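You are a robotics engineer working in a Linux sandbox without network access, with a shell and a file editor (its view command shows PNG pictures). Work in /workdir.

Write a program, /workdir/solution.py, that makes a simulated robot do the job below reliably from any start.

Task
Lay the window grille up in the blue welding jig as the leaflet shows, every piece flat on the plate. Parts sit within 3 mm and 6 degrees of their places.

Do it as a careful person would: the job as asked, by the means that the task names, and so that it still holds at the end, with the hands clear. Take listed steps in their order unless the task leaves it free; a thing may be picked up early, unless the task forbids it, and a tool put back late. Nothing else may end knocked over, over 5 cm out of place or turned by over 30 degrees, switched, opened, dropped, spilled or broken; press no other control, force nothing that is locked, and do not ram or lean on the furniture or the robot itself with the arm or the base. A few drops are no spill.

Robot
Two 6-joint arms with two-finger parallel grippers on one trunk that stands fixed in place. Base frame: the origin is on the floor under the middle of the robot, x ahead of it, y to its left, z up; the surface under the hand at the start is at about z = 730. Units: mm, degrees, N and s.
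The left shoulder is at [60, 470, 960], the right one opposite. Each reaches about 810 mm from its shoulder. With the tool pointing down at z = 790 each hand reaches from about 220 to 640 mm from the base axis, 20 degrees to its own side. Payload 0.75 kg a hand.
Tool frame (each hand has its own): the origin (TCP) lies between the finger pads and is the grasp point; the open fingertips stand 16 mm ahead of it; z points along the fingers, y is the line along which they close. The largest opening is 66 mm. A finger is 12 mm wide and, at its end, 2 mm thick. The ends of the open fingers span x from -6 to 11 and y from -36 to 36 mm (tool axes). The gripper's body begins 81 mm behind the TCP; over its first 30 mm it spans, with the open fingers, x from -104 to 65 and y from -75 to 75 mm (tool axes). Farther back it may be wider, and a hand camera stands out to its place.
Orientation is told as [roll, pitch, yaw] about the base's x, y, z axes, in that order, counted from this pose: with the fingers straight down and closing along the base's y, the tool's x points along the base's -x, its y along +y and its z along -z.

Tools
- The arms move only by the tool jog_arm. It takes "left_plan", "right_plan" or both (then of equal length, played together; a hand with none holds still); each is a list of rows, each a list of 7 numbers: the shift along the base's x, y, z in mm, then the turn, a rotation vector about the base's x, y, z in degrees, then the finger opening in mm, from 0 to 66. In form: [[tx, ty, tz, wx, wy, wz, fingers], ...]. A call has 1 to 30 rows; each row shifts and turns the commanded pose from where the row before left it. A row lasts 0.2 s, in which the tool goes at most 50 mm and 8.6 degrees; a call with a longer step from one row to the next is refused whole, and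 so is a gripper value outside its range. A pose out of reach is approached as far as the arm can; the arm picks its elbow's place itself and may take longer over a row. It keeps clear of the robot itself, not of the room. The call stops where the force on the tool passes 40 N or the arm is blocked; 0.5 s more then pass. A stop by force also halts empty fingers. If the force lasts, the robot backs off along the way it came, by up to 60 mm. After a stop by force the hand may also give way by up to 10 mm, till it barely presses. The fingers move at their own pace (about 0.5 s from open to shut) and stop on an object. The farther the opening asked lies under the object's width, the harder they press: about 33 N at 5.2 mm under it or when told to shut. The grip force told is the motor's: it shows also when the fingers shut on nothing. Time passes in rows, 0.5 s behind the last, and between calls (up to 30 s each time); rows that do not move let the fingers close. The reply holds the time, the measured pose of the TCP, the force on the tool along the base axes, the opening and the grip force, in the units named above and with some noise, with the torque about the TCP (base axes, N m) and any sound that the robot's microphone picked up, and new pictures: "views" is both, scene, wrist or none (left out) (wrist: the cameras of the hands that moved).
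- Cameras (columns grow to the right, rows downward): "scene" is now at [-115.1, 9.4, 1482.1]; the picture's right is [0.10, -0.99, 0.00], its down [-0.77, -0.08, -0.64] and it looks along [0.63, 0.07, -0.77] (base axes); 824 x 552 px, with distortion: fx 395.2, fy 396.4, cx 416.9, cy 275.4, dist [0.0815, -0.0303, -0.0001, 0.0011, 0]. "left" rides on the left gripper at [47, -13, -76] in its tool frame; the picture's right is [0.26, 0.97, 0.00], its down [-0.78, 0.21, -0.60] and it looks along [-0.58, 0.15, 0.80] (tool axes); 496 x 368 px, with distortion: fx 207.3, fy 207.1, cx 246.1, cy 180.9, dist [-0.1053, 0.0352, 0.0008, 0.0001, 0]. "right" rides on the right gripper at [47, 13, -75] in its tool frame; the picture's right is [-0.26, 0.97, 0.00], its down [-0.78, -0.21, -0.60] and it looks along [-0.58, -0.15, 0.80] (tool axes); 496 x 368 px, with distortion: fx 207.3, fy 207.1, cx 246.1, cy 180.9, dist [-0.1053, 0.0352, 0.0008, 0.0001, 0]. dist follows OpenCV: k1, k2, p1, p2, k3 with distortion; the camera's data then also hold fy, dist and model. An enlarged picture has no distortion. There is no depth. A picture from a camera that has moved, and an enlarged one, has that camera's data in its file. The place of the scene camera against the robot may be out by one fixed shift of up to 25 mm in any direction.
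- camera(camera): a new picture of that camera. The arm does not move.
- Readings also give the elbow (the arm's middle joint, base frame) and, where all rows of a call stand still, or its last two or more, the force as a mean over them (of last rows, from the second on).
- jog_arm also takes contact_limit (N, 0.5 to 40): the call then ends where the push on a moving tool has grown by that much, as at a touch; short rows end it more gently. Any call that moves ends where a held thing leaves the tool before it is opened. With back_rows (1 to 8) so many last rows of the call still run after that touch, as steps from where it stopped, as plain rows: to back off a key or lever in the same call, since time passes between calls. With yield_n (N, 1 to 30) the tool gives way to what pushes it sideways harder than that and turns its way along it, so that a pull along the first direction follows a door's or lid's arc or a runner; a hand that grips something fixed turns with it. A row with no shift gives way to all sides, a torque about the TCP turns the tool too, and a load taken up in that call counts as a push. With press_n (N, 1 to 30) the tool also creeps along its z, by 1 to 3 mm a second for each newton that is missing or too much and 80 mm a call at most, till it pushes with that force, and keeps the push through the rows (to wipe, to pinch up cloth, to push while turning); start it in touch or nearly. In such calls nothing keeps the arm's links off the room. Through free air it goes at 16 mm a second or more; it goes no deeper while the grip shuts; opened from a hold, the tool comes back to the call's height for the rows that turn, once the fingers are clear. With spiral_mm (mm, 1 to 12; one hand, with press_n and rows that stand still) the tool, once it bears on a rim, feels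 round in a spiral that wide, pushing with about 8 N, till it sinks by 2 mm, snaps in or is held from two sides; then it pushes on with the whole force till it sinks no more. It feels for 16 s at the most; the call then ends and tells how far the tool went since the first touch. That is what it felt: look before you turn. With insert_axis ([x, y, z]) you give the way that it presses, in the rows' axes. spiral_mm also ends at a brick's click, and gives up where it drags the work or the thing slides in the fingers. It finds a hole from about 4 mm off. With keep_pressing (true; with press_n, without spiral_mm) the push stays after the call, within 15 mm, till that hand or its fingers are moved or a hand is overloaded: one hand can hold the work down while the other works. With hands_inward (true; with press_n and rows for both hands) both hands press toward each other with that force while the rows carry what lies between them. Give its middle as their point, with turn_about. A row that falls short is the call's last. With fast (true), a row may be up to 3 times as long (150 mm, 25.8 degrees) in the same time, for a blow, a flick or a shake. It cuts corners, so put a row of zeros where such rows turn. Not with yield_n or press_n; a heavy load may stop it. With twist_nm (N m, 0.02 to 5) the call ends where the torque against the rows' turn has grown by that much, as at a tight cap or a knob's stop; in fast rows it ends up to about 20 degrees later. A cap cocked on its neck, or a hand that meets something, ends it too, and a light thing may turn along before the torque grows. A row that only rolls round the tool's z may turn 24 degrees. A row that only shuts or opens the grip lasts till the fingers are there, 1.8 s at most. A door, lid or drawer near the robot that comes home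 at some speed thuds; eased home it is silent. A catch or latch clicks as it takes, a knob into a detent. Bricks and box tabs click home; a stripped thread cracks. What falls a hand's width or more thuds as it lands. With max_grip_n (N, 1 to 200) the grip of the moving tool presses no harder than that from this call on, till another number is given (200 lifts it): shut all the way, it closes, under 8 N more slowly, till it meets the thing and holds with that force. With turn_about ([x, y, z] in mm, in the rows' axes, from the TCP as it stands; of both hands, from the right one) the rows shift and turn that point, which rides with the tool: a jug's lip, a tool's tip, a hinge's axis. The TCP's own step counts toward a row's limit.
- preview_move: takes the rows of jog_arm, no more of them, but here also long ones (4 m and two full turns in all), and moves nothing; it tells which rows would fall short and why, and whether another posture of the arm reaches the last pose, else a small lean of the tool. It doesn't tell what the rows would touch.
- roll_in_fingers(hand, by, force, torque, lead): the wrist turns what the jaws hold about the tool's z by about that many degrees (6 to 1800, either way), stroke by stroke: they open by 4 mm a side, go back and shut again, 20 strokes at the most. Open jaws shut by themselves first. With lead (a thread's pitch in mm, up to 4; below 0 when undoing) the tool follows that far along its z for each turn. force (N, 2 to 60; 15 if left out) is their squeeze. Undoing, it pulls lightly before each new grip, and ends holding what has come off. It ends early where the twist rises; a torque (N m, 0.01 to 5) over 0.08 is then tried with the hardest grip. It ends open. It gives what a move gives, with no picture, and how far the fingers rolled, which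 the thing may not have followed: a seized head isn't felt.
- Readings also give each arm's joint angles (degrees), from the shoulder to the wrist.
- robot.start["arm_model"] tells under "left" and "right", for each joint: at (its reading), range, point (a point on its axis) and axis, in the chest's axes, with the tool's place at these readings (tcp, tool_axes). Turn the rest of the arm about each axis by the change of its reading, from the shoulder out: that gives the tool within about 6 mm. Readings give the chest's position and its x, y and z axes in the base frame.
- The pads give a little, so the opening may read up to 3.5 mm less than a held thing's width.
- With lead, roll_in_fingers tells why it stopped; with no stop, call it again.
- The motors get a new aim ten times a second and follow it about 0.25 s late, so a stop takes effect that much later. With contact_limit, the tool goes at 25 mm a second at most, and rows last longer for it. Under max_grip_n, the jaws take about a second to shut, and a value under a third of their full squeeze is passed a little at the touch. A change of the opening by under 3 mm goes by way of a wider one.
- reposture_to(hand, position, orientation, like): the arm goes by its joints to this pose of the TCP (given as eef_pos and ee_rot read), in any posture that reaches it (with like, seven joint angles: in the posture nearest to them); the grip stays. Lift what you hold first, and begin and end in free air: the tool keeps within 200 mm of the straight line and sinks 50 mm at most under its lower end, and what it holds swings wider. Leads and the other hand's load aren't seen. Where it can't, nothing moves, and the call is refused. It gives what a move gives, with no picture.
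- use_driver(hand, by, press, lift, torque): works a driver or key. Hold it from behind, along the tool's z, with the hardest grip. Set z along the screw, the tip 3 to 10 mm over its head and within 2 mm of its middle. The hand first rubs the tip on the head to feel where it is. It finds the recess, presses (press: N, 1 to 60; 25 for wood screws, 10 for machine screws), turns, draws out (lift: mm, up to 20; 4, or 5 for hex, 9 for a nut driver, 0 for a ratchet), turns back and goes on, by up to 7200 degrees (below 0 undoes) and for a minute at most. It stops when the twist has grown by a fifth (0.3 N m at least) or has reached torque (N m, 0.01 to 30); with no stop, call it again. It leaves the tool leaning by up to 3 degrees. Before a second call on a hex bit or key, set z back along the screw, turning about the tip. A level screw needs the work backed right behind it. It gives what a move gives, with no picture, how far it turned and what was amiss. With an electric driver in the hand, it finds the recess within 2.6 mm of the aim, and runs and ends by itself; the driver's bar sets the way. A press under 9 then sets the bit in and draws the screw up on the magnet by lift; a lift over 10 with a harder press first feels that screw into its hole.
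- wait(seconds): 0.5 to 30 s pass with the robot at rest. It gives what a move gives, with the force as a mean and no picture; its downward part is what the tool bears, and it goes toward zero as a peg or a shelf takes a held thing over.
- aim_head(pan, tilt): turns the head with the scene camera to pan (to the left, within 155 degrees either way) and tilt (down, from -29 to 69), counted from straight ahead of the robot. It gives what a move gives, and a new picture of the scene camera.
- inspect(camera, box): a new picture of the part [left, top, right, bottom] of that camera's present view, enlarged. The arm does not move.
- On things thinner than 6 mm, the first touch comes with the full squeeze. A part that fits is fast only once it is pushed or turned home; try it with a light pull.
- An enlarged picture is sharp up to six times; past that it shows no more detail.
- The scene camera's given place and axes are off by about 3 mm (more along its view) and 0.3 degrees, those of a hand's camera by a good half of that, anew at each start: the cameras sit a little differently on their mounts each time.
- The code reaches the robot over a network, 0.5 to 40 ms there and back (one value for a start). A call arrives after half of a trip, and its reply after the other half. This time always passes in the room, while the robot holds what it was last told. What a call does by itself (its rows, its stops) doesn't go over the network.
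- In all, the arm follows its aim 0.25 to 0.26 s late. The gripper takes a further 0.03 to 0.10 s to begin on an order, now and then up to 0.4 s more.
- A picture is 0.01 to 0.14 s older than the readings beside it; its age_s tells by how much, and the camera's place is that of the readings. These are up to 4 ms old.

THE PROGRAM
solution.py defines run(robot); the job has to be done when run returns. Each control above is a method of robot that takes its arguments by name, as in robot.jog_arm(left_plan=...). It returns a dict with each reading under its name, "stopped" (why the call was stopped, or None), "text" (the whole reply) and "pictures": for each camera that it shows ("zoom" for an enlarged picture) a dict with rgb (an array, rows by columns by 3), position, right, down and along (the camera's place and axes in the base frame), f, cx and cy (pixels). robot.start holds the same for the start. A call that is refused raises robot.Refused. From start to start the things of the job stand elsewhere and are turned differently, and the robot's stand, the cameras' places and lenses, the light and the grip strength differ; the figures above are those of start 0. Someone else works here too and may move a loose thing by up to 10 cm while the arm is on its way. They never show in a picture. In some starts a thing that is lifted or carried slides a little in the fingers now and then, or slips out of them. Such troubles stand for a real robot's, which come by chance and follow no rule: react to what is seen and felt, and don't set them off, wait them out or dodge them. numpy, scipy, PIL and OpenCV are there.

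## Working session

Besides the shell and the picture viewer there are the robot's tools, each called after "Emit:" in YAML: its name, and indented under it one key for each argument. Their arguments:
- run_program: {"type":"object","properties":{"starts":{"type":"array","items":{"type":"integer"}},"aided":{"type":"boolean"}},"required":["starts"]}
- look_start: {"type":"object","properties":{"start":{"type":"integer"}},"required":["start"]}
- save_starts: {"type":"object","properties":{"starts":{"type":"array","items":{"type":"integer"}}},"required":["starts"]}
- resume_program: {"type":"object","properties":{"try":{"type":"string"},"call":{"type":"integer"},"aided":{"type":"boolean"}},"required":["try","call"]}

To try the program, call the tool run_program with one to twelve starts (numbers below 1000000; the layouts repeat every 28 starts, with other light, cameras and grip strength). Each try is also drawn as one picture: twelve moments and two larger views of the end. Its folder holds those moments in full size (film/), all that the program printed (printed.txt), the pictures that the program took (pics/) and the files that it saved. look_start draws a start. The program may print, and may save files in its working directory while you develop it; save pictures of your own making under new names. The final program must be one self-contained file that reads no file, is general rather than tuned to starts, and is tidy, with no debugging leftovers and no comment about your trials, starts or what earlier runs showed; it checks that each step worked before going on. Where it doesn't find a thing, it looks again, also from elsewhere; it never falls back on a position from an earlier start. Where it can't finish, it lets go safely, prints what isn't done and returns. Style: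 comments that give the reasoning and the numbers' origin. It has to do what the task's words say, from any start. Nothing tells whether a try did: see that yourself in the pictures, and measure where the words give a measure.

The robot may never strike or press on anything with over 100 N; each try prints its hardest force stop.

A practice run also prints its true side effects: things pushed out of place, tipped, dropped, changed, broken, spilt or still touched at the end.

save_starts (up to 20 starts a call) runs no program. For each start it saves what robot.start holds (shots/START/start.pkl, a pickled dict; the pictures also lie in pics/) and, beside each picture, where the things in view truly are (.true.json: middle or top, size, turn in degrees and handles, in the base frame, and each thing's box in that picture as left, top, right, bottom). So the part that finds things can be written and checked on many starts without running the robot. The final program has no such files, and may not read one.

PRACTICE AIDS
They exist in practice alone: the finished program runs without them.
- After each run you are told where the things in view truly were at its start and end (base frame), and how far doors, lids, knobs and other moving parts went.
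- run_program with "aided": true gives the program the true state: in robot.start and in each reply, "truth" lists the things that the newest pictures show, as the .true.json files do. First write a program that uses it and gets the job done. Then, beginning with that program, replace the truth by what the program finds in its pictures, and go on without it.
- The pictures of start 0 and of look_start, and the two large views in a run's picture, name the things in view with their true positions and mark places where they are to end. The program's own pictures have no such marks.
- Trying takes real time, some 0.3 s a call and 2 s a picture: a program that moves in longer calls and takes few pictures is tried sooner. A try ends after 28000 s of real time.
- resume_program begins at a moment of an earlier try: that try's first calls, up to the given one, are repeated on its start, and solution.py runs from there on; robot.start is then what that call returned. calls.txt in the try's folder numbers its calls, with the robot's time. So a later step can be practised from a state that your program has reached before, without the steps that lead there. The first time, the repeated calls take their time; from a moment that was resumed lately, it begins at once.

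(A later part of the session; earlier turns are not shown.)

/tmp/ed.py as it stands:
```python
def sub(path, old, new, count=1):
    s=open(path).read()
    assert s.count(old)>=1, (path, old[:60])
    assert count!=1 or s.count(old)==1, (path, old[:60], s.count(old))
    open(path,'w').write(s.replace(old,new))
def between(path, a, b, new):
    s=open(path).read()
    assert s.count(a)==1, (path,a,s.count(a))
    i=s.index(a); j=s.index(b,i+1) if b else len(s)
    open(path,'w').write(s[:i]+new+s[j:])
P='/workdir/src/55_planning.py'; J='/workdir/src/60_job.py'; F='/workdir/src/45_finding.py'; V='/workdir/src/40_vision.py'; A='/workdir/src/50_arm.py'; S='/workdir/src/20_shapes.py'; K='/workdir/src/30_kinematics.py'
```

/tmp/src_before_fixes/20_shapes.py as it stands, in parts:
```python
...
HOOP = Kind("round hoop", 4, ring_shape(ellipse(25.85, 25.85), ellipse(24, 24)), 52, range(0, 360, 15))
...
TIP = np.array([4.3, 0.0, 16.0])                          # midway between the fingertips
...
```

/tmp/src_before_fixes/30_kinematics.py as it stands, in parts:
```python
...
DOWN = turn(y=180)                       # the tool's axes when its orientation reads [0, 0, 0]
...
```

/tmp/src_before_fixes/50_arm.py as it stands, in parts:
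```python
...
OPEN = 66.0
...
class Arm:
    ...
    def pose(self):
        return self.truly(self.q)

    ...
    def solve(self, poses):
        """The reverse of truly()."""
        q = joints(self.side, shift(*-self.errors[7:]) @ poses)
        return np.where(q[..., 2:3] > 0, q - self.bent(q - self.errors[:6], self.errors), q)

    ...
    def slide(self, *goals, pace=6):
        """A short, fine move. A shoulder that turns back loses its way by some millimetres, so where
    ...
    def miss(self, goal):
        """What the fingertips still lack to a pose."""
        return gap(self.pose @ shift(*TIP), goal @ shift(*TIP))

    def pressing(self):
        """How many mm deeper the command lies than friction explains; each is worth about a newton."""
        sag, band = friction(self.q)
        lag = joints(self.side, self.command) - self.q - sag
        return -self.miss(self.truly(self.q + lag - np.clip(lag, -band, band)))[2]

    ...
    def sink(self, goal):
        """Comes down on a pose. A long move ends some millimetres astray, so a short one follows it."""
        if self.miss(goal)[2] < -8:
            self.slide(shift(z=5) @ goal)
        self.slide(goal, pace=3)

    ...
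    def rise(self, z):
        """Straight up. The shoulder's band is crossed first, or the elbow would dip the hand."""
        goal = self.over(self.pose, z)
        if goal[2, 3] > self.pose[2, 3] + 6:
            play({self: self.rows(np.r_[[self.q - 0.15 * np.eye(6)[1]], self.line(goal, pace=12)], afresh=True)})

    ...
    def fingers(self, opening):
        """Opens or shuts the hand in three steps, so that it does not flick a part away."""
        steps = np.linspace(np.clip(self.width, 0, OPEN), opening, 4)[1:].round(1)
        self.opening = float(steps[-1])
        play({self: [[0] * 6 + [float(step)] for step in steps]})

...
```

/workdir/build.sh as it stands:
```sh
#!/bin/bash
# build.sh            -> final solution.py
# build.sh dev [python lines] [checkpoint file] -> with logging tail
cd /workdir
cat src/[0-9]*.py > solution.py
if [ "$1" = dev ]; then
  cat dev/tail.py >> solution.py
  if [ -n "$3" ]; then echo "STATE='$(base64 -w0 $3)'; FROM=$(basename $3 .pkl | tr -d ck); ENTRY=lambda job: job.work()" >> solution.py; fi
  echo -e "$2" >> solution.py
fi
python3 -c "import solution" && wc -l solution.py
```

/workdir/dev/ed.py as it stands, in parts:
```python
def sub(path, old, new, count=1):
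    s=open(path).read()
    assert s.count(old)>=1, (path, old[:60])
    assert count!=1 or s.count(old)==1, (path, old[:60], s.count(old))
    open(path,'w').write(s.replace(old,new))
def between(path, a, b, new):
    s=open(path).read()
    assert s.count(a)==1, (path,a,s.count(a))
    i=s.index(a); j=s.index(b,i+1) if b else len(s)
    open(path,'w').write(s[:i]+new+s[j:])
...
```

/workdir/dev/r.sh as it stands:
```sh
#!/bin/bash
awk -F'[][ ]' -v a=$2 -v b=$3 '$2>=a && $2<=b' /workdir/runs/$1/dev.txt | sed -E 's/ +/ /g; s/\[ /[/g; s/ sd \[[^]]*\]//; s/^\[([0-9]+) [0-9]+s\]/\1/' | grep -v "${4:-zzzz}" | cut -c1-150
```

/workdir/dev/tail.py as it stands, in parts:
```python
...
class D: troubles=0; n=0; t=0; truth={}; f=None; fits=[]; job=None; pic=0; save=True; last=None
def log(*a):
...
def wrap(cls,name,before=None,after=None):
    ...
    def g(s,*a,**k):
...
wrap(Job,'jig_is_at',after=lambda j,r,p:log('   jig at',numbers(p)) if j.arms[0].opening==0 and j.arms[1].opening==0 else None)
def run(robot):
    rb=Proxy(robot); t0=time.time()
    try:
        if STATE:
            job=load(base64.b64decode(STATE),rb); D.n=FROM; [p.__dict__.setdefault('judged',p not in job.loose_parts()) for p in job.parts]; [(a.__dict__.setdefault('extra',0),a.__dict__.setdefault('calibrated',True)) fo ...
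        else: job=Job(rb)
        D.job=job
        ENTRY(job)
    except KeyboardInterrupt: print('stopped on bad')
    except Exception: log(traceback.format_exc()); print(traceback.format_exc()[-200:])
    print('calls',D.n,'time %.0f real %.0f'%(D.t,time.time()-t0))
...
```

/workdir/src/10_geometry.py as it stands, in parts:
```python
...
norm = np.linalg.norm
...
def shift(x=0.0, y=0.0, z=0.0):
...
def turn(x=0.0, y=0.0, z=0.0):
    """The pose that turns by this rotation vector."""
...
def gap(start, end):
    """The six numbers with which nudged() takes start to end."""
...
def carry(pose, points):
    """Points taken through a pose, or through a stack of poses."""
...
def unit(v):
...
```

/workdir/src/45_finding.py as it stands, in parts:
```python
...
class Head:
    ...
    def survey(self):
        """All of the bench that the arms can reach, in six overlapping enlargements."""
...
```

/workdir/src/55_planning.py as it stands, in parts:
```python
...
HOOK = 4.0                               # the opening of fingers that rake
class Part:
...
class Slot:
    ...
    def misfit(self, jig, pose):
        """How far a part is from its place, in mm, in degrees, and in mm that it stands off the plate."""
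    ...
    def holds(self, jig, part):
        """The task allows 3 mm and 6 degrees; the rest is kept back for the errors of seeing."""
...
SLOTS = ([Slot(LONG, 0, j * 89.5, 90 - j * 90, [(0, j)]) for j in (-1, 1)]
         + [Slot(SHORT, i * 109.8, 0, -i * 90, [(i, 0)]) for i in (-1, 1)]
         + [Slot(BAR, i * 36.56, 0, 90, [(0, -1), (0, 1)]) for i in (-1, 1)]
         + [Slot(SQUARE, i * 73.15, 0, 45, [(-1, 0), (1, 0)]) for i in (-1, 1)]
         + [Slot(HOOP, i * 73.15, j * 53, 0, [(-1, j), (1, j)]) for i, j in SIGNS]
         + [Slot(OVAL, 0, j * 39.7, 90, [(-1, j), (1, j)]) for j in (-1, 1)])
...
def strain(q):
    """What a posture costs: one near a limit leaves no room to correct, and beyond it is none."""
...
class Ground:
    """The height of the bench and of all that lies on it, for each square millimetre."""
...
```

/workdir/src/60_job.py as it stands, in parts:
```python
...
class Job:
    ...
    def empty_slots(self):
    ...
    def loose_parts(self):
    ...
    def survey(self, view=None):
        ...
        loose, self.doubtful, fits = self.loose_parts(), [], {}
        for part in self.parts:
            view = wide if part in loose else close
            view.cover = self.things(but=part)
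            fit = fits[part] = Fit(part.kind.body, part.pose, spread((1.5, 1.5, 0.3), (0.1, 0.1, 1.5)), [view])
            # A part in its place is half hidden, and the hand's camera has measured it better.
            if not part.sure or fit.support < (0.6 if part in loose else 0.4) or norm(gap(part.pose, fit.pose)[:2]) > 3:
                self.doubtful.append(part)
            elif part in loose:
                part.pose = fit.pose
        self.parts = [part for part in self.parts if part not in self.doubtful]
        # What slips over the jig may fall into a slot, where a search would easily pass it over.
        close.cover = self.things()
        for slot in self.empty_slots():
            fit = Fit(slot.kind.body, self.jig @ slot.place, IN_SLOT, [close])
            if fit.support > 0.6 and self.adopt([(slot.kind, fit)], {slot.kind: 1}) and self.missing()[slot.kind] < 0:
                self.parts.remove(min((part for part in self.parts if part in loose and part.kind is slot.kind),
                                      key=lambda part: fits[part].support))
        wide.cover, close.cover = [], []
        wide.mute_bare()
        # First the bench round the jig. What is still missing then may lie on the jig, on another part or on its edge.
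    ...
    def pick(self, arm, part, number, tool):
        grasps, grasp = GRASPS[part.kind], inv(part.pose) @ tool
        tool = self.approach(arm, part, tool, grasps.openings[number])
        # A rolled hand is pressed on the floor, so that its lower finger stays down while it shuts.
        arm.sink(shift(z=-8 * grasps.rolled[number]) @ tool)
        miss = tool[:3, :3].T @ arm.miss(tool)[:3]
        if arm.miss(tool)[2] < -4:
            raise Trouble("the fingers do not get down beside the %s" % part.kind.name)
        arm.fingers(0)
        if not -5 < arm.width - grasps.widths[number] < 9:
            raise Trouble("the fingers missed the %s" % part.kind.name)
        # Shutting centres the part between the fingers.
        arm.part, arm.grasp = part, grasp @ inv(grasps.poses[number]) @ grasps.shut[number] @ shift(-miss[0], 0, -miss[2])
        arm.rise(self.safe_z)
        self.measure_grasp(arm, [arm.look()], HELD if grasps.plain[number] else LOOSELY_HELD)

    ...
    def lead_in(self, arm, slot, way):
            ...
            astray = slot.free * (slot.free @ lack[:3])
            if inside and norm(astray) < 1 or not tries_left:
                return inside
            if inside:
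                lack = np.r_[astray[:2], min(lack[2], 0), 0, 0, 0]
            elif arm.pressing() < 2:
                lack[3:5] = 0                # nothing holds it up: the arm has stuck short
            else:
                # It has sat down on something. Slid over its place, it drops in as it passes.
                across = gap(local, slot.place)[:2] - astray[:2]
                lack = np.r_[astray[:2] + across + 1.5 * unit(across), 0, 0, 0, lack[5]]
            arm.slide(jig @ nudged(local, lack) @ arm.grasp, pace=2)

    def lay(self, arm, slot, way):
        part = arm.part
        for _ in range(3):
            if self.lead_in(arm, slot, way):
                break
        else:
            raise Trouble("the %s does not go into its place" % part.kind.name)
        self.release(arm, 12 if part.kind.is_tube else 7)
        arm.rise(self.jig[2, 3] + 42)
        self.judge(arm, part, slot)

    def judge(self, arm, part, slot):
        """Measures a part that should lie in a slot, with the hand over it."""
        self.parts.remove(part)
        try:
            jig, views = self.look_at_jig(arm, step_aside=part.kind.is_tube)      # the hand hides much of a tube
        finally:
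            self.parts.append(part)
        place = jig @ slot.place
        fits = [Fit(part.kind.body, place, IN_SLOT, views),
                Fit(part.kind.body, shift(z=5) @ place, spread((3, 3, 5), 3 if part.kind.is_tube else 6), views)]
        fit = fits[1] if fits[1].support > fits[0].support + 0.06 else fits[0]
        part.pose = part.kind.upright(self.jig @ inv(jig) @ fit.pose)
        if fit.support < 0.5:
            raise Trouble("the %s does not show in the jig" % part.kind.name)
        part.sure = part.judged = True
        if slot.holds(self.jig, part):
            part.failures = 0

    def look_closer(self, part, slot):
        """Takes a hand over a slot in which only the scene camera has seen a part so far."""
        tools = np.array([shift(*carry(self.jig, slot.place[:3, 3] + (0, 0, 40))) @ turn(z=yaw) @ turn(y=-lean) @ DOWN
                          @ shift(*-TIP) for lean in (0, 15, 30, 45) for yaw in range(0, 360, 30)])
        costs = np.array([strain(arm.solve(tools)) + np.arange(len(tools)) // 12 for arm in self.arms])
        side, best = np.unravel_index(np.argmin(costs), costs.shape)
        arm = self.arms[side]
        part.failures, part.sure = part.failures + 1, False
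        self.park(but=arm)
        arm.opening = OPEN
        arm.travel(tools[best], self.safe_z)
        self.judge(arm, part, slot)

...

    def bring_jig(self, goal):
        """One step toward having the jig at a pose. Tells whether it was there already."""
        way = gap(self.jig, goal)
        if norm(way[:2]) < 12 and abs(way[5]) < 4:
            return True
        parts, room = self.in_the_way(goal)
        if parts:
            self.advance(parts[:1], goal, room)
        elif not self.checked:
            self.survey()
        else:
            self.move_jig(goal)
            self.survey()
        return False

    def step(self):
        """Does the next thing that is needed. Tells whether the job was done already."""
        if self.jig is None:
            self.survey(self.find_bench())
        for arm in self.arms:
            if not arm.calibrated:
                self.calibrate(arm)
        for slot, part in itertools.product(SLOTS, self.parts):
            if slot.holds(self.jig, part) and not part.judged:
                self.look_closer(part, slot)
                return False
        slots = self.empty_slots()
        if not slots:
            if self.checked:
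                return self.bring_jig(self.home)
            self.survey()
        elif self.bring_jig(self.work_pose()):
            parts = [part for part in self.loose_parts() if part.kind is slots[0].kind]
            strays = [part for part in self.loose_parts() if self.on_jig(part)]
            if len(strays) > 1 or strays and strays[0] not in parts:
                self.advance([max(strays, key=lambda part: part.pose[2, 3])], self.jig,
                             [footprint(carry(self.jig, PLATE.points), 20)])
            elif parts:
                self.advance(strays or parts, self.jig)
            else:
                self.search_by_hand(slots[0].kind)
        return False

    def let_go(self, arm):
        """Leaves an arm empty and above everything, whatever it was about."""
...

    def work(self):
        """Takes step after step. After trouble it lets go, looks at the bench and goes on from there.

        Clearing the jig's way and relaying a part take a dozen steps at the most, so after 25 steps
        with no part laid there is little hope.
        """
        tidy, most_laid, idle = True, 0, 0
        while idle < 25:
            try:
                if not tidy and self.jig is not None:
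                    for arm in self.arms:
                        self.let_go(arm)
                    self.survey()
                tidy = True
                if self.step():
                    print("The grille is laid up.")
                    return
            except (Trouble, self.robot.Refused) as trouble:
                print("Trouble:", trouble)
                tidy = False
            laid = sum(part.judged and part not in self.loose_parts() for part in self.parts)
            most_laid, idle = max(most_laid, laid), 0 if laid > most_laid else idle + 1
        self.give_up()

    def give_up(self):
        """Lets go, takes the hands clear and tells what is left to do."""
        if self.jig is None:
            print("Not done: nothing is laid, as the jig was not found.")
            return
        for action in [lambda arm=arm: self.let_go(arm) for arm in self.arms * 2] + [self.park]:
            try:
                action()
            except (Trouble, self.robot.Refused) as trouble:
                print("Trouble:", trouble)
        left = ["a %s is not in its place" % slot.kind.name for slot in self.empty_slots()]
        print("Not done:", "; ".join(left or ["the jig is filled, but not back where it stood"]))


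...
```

```bash
cd /workdir; dev/r.sh 025_start71 504 547 "jig: hand\|slots\|survey"; echo; dev/r.sh 025_start75 276 314 "jig: hand\|tip in\|slide\|travel"; dev/r.sh 025_start75 180 213 "jig: hand\|tip in\|slide\|travel\|fit grasp"
```

```text
504 fit laid s [81 37] seen 497 d [0.8 -0.1 0.2 -0.0 -0.0 -0.1] #80
504 fit laid s [65 51] seen 496 d [0.5 -0.8 -6.1 -2.8 -1.7 -1.0] #81
504 RESULT HOOP ok [0.8 0.0 0.3] [-0.8 0.1 0.2]
504 checkpoint
504 PICK right HOOP(750,-279,767 y-92 t0) roll 0 lean -40 w52 open 66 tip [0.0 0.0 0.0] q [15.3 74.9 38.7 -2.3 23.8 1.5]
507 travel miss [2.4 2.0 5.6 0.3 -0.9 0.1]
508 fit before grasp s [69] seen 391 d [-0.7 -1.1 -0.3 0.4 -0.6 -0.3] #82
509 slide 1 miss [0.4 0.0 0.3 0.1 -0.3 -0.1] F [4.1 1.2 1.4] w 66.1
510 slide 1 miss [-0.5 -0.1 -1.3 -0.1 0.1 0.1] F [-15.5 -2.6 4.5] w 66.1
511 slide 1 miss [-3.4 -1.0 -6.1 -0.4 0.8 0.1] F [-1.9 0.2 3.6] w 66.1
511 TROUBLE the fingers do not get down beside the round hoop
511 fit last s [69] seen 391 d [-0.7 -1.1 -0.3 0.4 -0.6 -0.3] #83
514 travel miss [0.7 -0.3 -0.3 -0.1 0.2 -0.0]
521 checkpoint
521 PICK right HOOP(750,-279,767 y-92 t0) roll 0 lean -35 w52 open 66 tip [0.0 0.0 0.0] q [15.2 78.2 29.5 -1.3 34.5 0.5]
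522 travel miss [2.8 1.3 4.5 0.4 -0.6 -0.1]
523 fit before grasp s [70] seen 407 d [-0.7 -0.9 0.0 0.4 -0.8 0.1] #84
524 slide 1 miss [0.6 -0.9 1.7 0.1 -0.8 -0.1] F [4.9 2.1 0.7] w 66.1
525 slide 1 miss [-0.1 0.3 2.0 0.1 -0.1 -0.0] F [5.7 1.6 2.1] w 66.1
526 slide 1 miss [-0.2 0.5 -1.1 0.0 0.1 0.2] F [-3.1 -0.7 2.2] w 66.1
527 slide 1 miss [-2.6 -0.3 -6.2 -0.2 0.6 0.1] F [-8.2 -2.1 3.3] w 66.1
527 TROUBLE the fingers do not get down beside the round hoop
527 fit last s [70] seen 407 d [-0.7 -0.9 0.0 0.4 -0.8 0.1] #85
530 travel miss [0.4 0.1 0.3 0.1 0.3 0.2]
537 checkpoint
537 PICK right HOOP(750,-279,767 y-92 t0) roll 0 lean -40 w52 open 66 tip [0.0 0.0 3.0] q [15.3 74.6 38.8 -2.4 24.0 1.6]
538 travel miss [1.1 0.4 -0.7 0.1 -0.0 0.1]
539 fit before grasp s [69] seen 399 d [-0.5 -1.2 -0.5 0.3 -1.0 0.1] #86
540 slide 1 miss [1.3 -1.3 2.2 0.0 -0.8 0.0] F [2.6 1.8 2.5] w 66.1
541 slide 1 miss [0.9 0.4 1.5 0.1 -0.0 -0.0] F [2.4 1.2 2.1] w 66.1
542 slide 1 miss [-0.9 0.4 -0.1 -0.0 0.0 -0.3] F [-15.9 -2.8 2.9] w 66.1
543 slide 1 miss [0.1 0.7 1.3 0.1 -0.4 -0.2] F [-8.1 -2.5 2.3] w 66.1
544 slide 1 miss [-0.0 1.0 1.2 0.2 -0.4 0.2] F [-13.7 -4.7 3.8] w 66.1
545 slide 1 miss [1.2 -0.4 0.4 -0.0 -0.2 0.3] F [-6.2 -1.5 3.4] w 66.1
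546 slide 1 miss [-1.1 -1.4 -2.8 -0.3 0.5 0.0] F [-13.0 -2.6 4.0] w 66.1
547 fingers 0 -> 51.0 grip 30.2

281 fingers 0 -> 19.5 grip 32.8
283 fit grasp s [72] seen 392 d [0.0 0.3 -0.8 -0.9 1.4 1.0] #32
283 LAY left SHORT [109.8 0.0] side [1.0 0.0] q [-45.7 53.0 64.8 1.6 59.0 131.6]
288 fit grasp s [81 72] seen 580 d [1.9 0.3 0.2 0.9 0.2 -0.6] #33
288 in hand: off [4.0 0.2 36.6 0.2 -0.8 -0.7] top 38.1
295 fit grasp s [82 76] seen 445 d [0.4 -0.0 -0.0 0.0 0.6 -0.3] #34
295 in hand: off [-1.5 1.8 5.0 -0.4 0.4 -0.3] top 6.6
298 fit grasp s [82 75] seen 440 d [-0.5 -0.0 -0.0 -0.0 0.4 -0.1] #35
298 in hand: off [-1.5 3.1 2.9 0.3 0.1 -0.1] top 4.4
301 fit grasp s [72 80] seen 452 d [0.8 -0.0 -0.3 0.2 -0.1 0.0] #36
301 in hand: off [-2.3 1.4 -0.4 0.2 -0.1 -0.2] top 1.0
304 fit grasp s [73 79] seen 445 d [0.0 -0.0 -0.1 0.1 0.0 -0.0] #37
304 in hand: off [-2.3 1.2 -0.5 0.2 -0.2 -0.3] top 0.9
307 fit grasp s [81 64] seen 400 d [-0.1 0.0 -0.0 -0.2 -0.6 0.1] #38
307 in hand: off [-2.3 1.2 -0.9 -0.4 -0.1 -0.2] top 0.9
307 LEAD True
308 fingers 33.4 -> 33.1 grip 0.0
314 fit laid s [72 77] seen 888 d [-2.5 -0.6 -0.3 -0.1 0.0 -0.1] #39
314 fit laid s [74 75] seen 650 d [-2.6 -0.6 -7.0 -0.8 -1.2 -0.1] #40
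314 RESULT SHORT BAD [2.6 0.1 -0.2] [-0.6 2.5 -0.3]
314 checkpoint
314 PICK left SHORT(425,98,770 y0 t0) roll 0 lean 10 w20 open 35 tip [0.0 0.0 -3.0] q [-48.0 53.1 71.0 7.5 48.1 124.3]
181 LAY left LONG [0.0 89.5] side [0.0 1.0] q [-57.6 58.2 56.5 -5.7 58.8 -147.9]
184 in hand: off [5.9 4.2 30.1 0.5 -0.5 -0.0] top 32.2
194 in hand: off [0.3 -1.1 5.4 -0.5 0.8 -0.2] top 8.0
197 in hand: off [3.2 -1.9 1.8 0.0 0.1 0.2] top 3.0
200 in hand: off [2.7 -2.2 -1.6 0.5 -0.3 0.3] top 0.1
203 in hand: off [1.8 -2.2 -1.9 0.6 -0.4 0.4] top 0.0
206 in hand: off [0.4 -2.1 -1.9 0.7 -0.4 0.4] top -0.0
206 LEAD True
207 fingers 33.3 -> 33.5 grip 0.0
213 fit laid s [76 87] seen 982 d [0.8 0.2 -0.8 0.2 0.2 0.3] #20
213 fit laid s [78 89] seen 995 d [0.8 0.2 -6.3 0.4 1.4 0.4] #21
213 RESULT LONG ok [0.8 0.3 -0.4] [0.2 -0.8 -0.8]
213 checkpoint
213 PICK RAKE left LONG(670,322,759 y-81 t0) slant 24 pull [-28.6 0.0] tip [-85.5 29.7 -1.0] q [-5.6 66.7 48.5 1.4 39.5 -9.4]
```

```bash
cd /workdir; PYTHONPATH=dev python3 - <<'EOF'
from ed import *
# press harder when it is over its place
sub(J,'''                # It has sat down on something. Slid over its place, it drops in as it passes.
                across = gap(local, slot.place)[:2] - astray[:2]
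                lack = np.r_[astray[:2] + across + 1.5 * unit(across), 0, 0, 0, lack[5]]
''','''                # It has sat down on something. Slid over its place, it drops in as it passes. If it is
                # there already, its neighbours stand close and some newtons more will part them.
                across = gap(local, slot.place)[:2] - astray[:2]
                tight = norm(across) < 1 and arm.pressing() < 9
                lack = np.r_[astray[:2] + across + 1.5 * unit(across), -4 * tight, 0, 0, lack[5]]
''')
sub(J,'''        arm.sink(shift(z=-8 * grasps.rolled[number]) @ tool)
''','''        arm.sink(shift(z=-8 * grasps.rolled[number]) @ tool)
        if arm.miss(tool)[2] < -3:
            arm.slide(tool, pace=3)                                # far out, the shoulder often sticks
''')
sub(J,'''        arm.rise(self.jig[2, 3] + 42)
        self.judge(arm, part, slot)
''','''        arm.rise(self.jig[2, 3] + 42)
        self.judge(arm, part, slot)
        off, _, proud = slot.misfit(self.jig, part.pose)
        if part.kind is HOOP and 1.5 < off < 5 and proud < 3:
            self.snug(arm, slot)
            self.judge(arm, part, slot)

    def snug(self, arm, slot):
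        """A hoop may hop 3 mm toward the square as it drops. The fingertips push it back to the frame from inside."""
        place, outward = carry(self.jig, slot.place[:3, 3]), self.jig[:3, 1] * np.sign(slot.place[1, 3])
        tool = shift(*(place + (0, 0, 3) - carry(arm.pose, TIP))) @ arm.pose
        blades = Ground.blades(tool[None], HOOK)[0] - place
        room = 24 - (blades[blades[:, 2] < 11] @ outward).max()
        arm.fingers(HOOK)
        arm.sink(tool)
        arm.slide(shift(*(room + 2) * outward) @ tool, pace=3)
        arm.slide(tool, pace=3)
        arm.rise(self.jig[2, 3] + 42)
        arm.fingers(OPEN)
''')
between(J,'''        tools = np.array([shift(*carry(self.jig, slot.place[:3, 3] + (0, 0, 40)))''','''        side, best = np.unravel_index''','''        over = shift(*carry(self.jig, slot.place[:3, 3] + (0, 0, 40)))
        tools = np.array([over @ turn(z=yaw) @ turn(y=-lean) @ DOWN @ shift(*-TIP) @ shift(z=-back)
                          for lean, back in ((0, 0), (15, 0), (30, 0), (45, 0), (45, 70)) for yaw in range(0, 360, 30)])
        costs = np.array([strain(arm.solve(tools)) + np.arange(len(tools)) // 12 for arm in self.arms])
''')
sub(J,'''            elif part in loose:
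                part.pose = fit.pose
''','''            elif part in loose:
                part.pose = fit.pose
            elif part.kind.is_mitred and not any(slot.holds(self.jig, Part(part.kind, fit.pose)) for slot in SLOTS):
                part.judged = False          # one mitre may have pushed another along
''')
between(J,'''    def step(self):''','''        if self.jig is None:''','''    def step(self, laying):
        """Does the next thing that is needed, and tells whether none was. After laying, the jig goes back."""
''')
sub(J,'''            if slot.holds(self.jig, part) and not part.judged:
                self.look_closer(part, slot)
                return False
        slots = self.empty_slots()
        if not slots:
''','''            if laying and slot.holds(self.jig, part) and not part.judged:
                self.look_closer(part, slot)
                return False
        slots = self.empty_slots()
        if not (slots and laying):
''')
between(J,'''    def work(self):''','''def run(robot):''','''    def work(self):
        """Takes step after step. After trouble it lets go, looks at the bench and goes on from there.

        Clearing the jig's way and relaying a part take a dozen steps at the most, so after 25 steps
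        with no part laid there is little hope, and it only tries to put the jig back.
        """
        tidy, most_laid, idle = True, 0, 0
        while idle < 35:
            try:
                if not tidy and self.jig is not None:
                    for arm in self.arms:
                        self.let_go(arm)
                    self.survey()
                tidy = True
                if self.step(laying=idle < 25):
                    return self.report(jig_is_back=True)
            except (Trouble, self.robot.Refused) as trouble:
                print("Trouble:", trouble)
                tidy = False
            laid = sum(part.judged and part not in self.loose_parts() for part in self.parts)
            most_laid, idle = max(most_laid, laid), 0 if laid > most_laid else idle + 1
        if self.jig is None:
            return print("Not done: nothing is laid, as the jig was not found.")
        for action in [partial(self.let_go, arm) for arm in self.arms * 2] + [self.park]:
            try:
                action()
            except (Trouble, self.robot.Refused) as trouble:
                print("Trouble:", trouble)
        self.report(jig_is_back=self.stands_at(self.home))

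    def report(self, jig_is_back):
        left = ["a %s is not in its place" % slot.kind.name for slot in self.empty_slots()]
        left += ["the jig is not back where it stood"] * (not jig_is_back)
        print("Not done: " + "; ".join(left) if left else "The grille is laid up.")


''')
sub(J,'''    def bring_jig(self, goal):
        """One step toward having the jig at a pose. Tells whether it was there already."""
        way = gap(self.jig, goal)
        if norm(way[:2]) < 12 and abs(way[5]) < 4:
            return True
''','''    def stands_at(self, goal):
        way = gap(self.jig, goal)
        return norm(way[:2]) < 12 and abs(way[5]) < 4

    def bring_jig(self, goal):
        """One step toward having the jig at a pose. Tells whether it was there already."""
        if self.stands_at(goal):
            return True
''')
sub(J,"return self.report(jig_is_back=True)","return self.report()")
sub(J,"self.report(jig_is_back=self.stands_at(self.home))","self.report()")
sub(J,"def report(self, jig_is_back):","def report(self):")
sub(J,"(not jig_is_back)","(not self.stands_at(self.home))")
EOF
cat >> dev/tail.py <<'EOF'
wrap(Job,'snug',before=lambda j,a,s:log('PICK SNUG',np.array(s.misfit(j.jig,D.part.pose))))
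EOF
./build.sh dev; cat src/45_finding.py
```

```text
2263 solution.py


# ----------------------------------------------------------------------------------------------
# Finding the jig, the board and the parts with no guess to start from.
# ----------------------------------------------------------------------------------------------

TABLE_Z = 730.0
LYING = spread((3, 3, 0.3), (0.2, 0.2, 2))            # doubt of a part that lies flat on a known level
LEANING = spread((3, 3, 1), 3)


def within_reach(points):
    """On the bench the arms reach 780 mm; what lies beyond, like the leaflet's drawings, is no part of the job."""
    return np.min([norm(points[:, :2] - shoulder[:2], axis=1) for shoulder in SHOULDERS.values()], 0) < 780


def levelled(pose, z):
    return shift(pose[0, 3], pose[1, 3], z) @ turn(z=heading(pose))


def flat_poses(x, y, z, yaw):
    poses = np.tile(np.eye(4), (len(x), 1, 1))
    poses[:, :3, :3] = about(2, yaw)
    poses[:, 0, 3], poses[:, 1, 3], poses[:, 2, 3] = x, y, z
    return poses


def rough_jig(view, z):
    """The jig from its blue plate. Its apparent size tells its height if z is only roughly known."""
    log = cv2.GaussianBlur(np.log(view.rgb.astype(np.float32) + 14), (0, 0), 2)
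    blue = log[..., 2] - log[..., 0]
    # Halfway between the bluest hundredth of the picture and its greyer parts, whatever the cast.
    mask = blue > np.percentile(blue, [75, 99]).mean()
    count, labels, stats, _ = cv2.connectedComponentsWithStats(mask.astype(np.uint8))
    if count < 2:
        return None
    pixels = np.argwhere(labels == 1 + np.argmax(stats[1:, cv2.CC_STAT_AREA]))[:, ::-1]
    outline = cv2.convexHull(pixels.astype(np.float32))[:, 0]
    for _ in range(3):
        (x, y), (a, b), angle = cv2.minAreaRect(view.at_height(outline, z)[:, :2].astype(np.float32))
        # The plate's near face shows below its top and adds some 9 mm.
        z = view.pose[2, 3] - (view.pose[2, 3] - z) * (290 + 250 + 9) / (a + b)
    return shift(x + 4, y, z) @ turn(z=angle + 90 * (b > a))


def guesses(view, body, rest, lying, count, region=None):
    """Poses at which a body might lie, with their scores.

    Each guess puts a random point of the body's top outline on a random edge pixel, turned to
    run along that edge. lying is how the body is turned over, and rest(poses) lays a stack of
    level poses down on whatever is under them.
    """
    strength, angle = view.ridges()
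    rows, columns = np.nonzero(strength > 0.55)
    pixels, angle = np.c_[columns, rows].astype(float), angle[rows, columns]
    if region is not None:
        inside = region(pixels)
        pixels, angle = pixels[inside], angle[inside]
    if len(pixels) == 0:
        return np.zeros((0, 4, 4)), np.zeros(0)
    pick = RANDOM.integers(len(pixels), size=count)
    pixels, run = pixels[pick], np.c_[-np.sin(angle[pick]), np.cos(angle[pick])]
    edges = body[0][0].edges[:, :2] @ lying[:3, :3].T
    edges = edges[edges[..., 2].min(1) > edges[..., 2].max() - 1]
    lengths = norm(edges[:, 1] - edges[:, 0], axis=1)
    edges = edges[RANDOM.choice(len(edges), count, p=lengths / lengths.sum())]
    along = edges[:, 1] - edges[:, 0]
    anchor = edges[:, 0] + along * RANDOM.random((count, 1))
    yaw = 180 * RANDOM.integers(2, size=count) - np.degrees(np.arctan2(along[:, 1], along[:, 0]))
    height, middle = rest(shift(*view.at_height(pixels[:1], TABLE_Z)[0])[None])[0, 2, 3], None
    for _ in range(3):
        spot = view.at_height(pixels, height)
        if middle is None:
            way = view.at_height(pixels + run, height) - spot
            yaw = yaw + np.degrees(np.arctan2(way[:, 1], way[:, 0]))
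            middle = spot - (about(2, yaw) @ anchor[..., None])[..., 0]
        else:
            middle = middle + spot - reached
        poses = rest(flat_poses(middle[:, 0], middle[:, 1], 0, yaw))
        reached = carry(poses, anchor[:, None])[:, 0]
        height = reached[:, 2]
    poses = poses @ lying
    # What shows of the body depends on the side it is seen from, so guesses are scored in groups.
    eye = carry(inv(poses), view.pose[None, :3, 3])[:, 0]
    group = np.rint(unit(eye) * 2.5) @ [1, 7, 49]
    scores = np.zeros(count)
    spacing = max(shape.radius for shape, _ in body) / 8 + 2.5
    for key in np.unique(group):
        members = np.flatnonzero(group == key)
        typical = members[np.argmin(norm(view.pixels(poses[members, :3, 3]) - view.size / 2, axis=1))]
        points, tangents = view.marks(body, poses[typical], spacing, covered=False)
        if len(points) > 8:
            scores[members] = view.match(points, tangents, poses[members], 5)
    return poses, scores


def distinct(poses, scores, count, apart):
    """The best poses of a stack that lie apart by so much along and across themselves."""
    poses, chosen = poses[np.argsort(-scores)], []
    while len(poses) and len(chosen) < count:
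        chosen.append(poses[0])
        offset = poses[:, :3, 3] - poses[0, :3, 3]
        along = offset @ poses[0, :3, 0]
        poses = poses[(abs(along) > apart[0]) | (norm(offset, axis=1) ** 2 - along ** 2 > apart[1] ** 2)]
    return chosen


def resting(ground, points):
    """Lays level poses of a part down on the ground, flat or leaning on whatever is under them."""
    half = points.max(0)
    rim = points[ConvexHull(points[:, :2]).vertices, :2]
    rim = np.r_[rim, rim[:1]]
    along = np.r_[0, np.cumsum(norm(np.diff(rim, axis=0), axis=1))]
    foot = np.column_stack([np.interp(np.linspace(0, along[-1], 44)[1:], along, v) for v in rim.T]) / half[:2]

    def rest(poses):
        heights = ground.under(carry(poses, np.c_[foot * (half[:2] - 1), np.zeros(len(foot))]), 1)
        lows, rises = heights.max(1), np.zeros((len(poses), 2))
        # The underside is tipped, in ever smaller steps, about its highest support, and the tilt that
        # has the middle lowest is kept. Where flat and tipped are within 1 mm, either may be the case.
        uneven = np.flatnonzero(np.ptp(heights, axis=1) > 2)
        heights, rise = heights[uneven], np.zeros((len(uneven), 2))
        least = lows[uneven] + half[2] + RANDOM.uniform(-1, 1, len(uneven))
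        # It may also have caught on a corner before it got that far, so the greatest tilt varies, up to 33 degrees.
        needed, steepest = heights, np.minimum(RANDOM.uniform(0.15, 0.85, (len(uneven), 1)), 0.55)
        for step in 7 * 0.85 ** np.arange(16):
            rise = rise + step * foot[needed.argmax(1)]
            rise *= np.minimum(steepest / norm(rise / half[:2] + 1e-9, axis=1, keepdims=True), 1)
            needed = heights - rise @ foot.T
            middle = needed.max(1) + half[2] * np.sqrt(1 - ((rise / half[:2]) ** 2).sum(1))
            better = middle < least
            least[better], lows[uneven[better]], rises[uneven[better]] = middle[better], needed.max(1)[better], rise[better]
        angles = np.arcsin(rises / half[:2])
        tilted = poses.copy()
        tilted[:, :3, :3] = poses[:, :3, :3] @ Rotation.from_rotvec(np.c_[angles[:, 1], -angles[:, 0], 0 * lows]).as_matrix()
        tilted[:, 2, 3] = lows
        return tilted @ shift(z=half[2])
    return rest


def overlap(first, first_pose, second, second_pose):
    """Whether two parts would be in each other's room, by more than the errors of seeing."""
    hulls = [cv2.convexHull(carry(pose, kind.shape.points)[:, :2].astype(np.float32))
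             for kind, pose in ((first, first_pose), (second, second_pose))]
    return (abs(first_pose[2, 3] - second_pose[2, 3]) < 15
            and cv2.intersectConvexConvex(*hulls)[0] > 0.22 * min(map(cv2.contourArea, hulls)))


def worth(fit):
    """Edge found counts for a sighting and edge missed against it, so a part beats a piece of itself."""
    return (fit.support - 0.45) * fit.seen


def sightings(view, kind, ground, region, rolls):
    """Fits of one kind of part wherever it might lie, rolled over by each of these angles."""
    fits = []
    for lying in [turn(x=roll) for roll in rolls]:
        rest = resting(ground, carry(lying, kind.shape.points))
        batches = [guesses(view, kind.body, rest, lying, 12000, region) for _ in range(2 if kind.is_round else 5)]
        poses, scores = map(np.concatenate, zip(*batches))
        # A ring seen edge on would match any pair of lines.
        edge_on = (abs((unit(view.pose[:3, 3] - poses[:, :3, 3]) * poses[:, :3, 2]).sum(1)) < 0.25) & (not kind.is_tube)
        ends = carry(poses, np.outer([-1, 1], [kind.shape.radius, 0, 0]))
        likely = (scores > 0.4) & within_reach(poses[:, :3, 3]) & ~edge_on & ground.spans(ends).all(1)
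        level = abs((poses @ inv(lying))[:, 2, 2]) > 0.9999
        # Near an edge a level and a leaning guess can look alike, so both get their chance.
        for some, count, doubt in ((likely & level, 10, LYING), (likely & ~level, 7, LEANING)):
            for pose in distinct(poses[some], scores[some], count, (max(kind.shape.radius * 0.7, 14), 14)):
                fits.append(Fit(kind.body, pose, doubt, [view]))
    return fits


def chosen(options, wanted, taken):
    """The best sightings that overlap neither each other nor what is taken, as many of a kind as wanted."""
    found = []
    for kind, fit in sorted(options, key=lambda option: -worth(option[1])):
        if (fit.support > 0.5 and fit.seen > 250 and sum(other is kind for other, _ in found) < wanted[kind]
                and not any(overlap(kind, fit.pose, *other) for other in taken + found)):
            found.append((kind, fit.pose))
    return found


def find_bench(view, table_z):
    """The jig and the board. Also sets the view's camera level, which its given pose is not quite."""
    guess = rough_jig(view, table_z + 2 * SLAB)
    if guess is None:
        return None
    fits = [Fit(JIG, guess @ turn(z=angle), spread((5, 5, 8), (0.4, 0.4, 1.5)), [view]) for angle in (0, 90)]
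    fit = max(fits, key=lambda fit: fit.support)
    if fit.support < 0.5:
        return None
    jig = fit.pose
    poses, scores = guesses(view, BOARD, lambda poses: shift(z=jig[2, 3] - SLAB) @ poses, np.eye(4), 30000)
    fits = []
    for _ in range(2):
        under_jig = (abs(carry(inv(poses), jig[None, :3, 3])[:, 0, :2]) < BOARD_HALF).all(1)
        fits += [Fit(BOARD, pose, spread((4, 4, 2), (0.3, 0.3, 0.7)), [view])
                 for pose in distinct(poses[under_jig], scores[under_jig], 4, (12, 8))]
        if not fits or max(map(worth, fits)) < 100:
            return None
        # Its long edges may match while its ends do not, so it is also tried all along its length.
        board = max(fits, key=worth).pose
        poses = board @ np.array([shift(x) for x in range(-300, 300, 2)])
        scores = view.match(*view.marks(BOARD, board, 5), poses, 5)
    for _ in range(2):
        # Jig and board as one body span most of the picture and fix the camera's tilt and height well.
        jig, board = levelled(jig, jig[2, 3]), levelled(board, jig[2, 3] - SLAB)
        both = Fit(JIG + placed(BOARD, inv(jig) @ board), jig, spread(4, 0.4), [view], search=False).pose
        view.pose = levelled(both, both[2, 3]) @ inv(both) @ view.pose
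        board = levelled(levelled(both, 0) @ inv(jig) @ board, both[2, 3] - SLAB)
        flat = spread((2, 2, 0.01), (0.01, 0.01, 0.3))
        jig = Fit(JIG, levelled(both, both[2, 3]), flat, [view], search=False).pose
        board = Fit(BOARD, board, flat, [view], search=False).pose
    return jig, board


class Head:
    """The scene camera. It stays in one pose, and that pose defines the world."""

    def __init__(self, robot, pan, tilt_down):
        self.robot = robot
        lens = robot.aim_head(pan=pan, tilt=tilt_down)["pictures"]["scene"]
        self.told = self.pose = given_pose(lens)
        self.size = np.array(lens["rgb"].shape[1::-1])
        self.f, self.centre, self.bulge = lens["f"], np.array([lens["cx"], lens["cy"]]), lens.get("dist", (0, 0))[:2]

    def span(self, points):
        """The corners of the box that holds these points in the camera's own, distorted picture."""
        local = carry(inv(self.told), points)
        flat = local[:, :2] / local[:, 2:]
        square_radius = np.minimum((flat ** 2).sum(1, keepdims=True), 2.5)
        pixels = flat * (1 + square_radius * (self.bulge[0] + square_radius * self.bulge[1])) * self.f + self.centre
        return pixels.min(0), pixels.max(0)

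    def enlarged(self, middle, size):
        corner = np.clip(middle - size / 2, 0, self.size - size)
        return self.robot.inspect(camera="scene", box=[int(v) for v in (*corner, *corner + size)])["pictures"]["zoom"]

    def look(self, points, cover):
        """A view round these points; it is sharp up to six times."""
        low, high = self.span(points)
        share = np.clip(((high - low + 16) / self.size).max(), 1 / 6, 1)
        return View(self.enlarged((low + high) / 2, self.size * share), self.pose, cover)

    def survey(self):
        """All of the bench that the arms can reach, in six overlapping enlargements."""
        low, high = self.span(corners((220, 890), (-650, 620), [740]))
        size = self.size * min(max((high - low) / self.size / (2.8, 1.9)), 1)
        middles = itertools.product(*(np.linspace(low[k] + size[k] / 2, high[k] - size[k] / 2, 3 - k) for k in (0, 1)))
        return View(stitched([self.enlarged(np.array(middle), size) for middle in middles]), self.pose)
```

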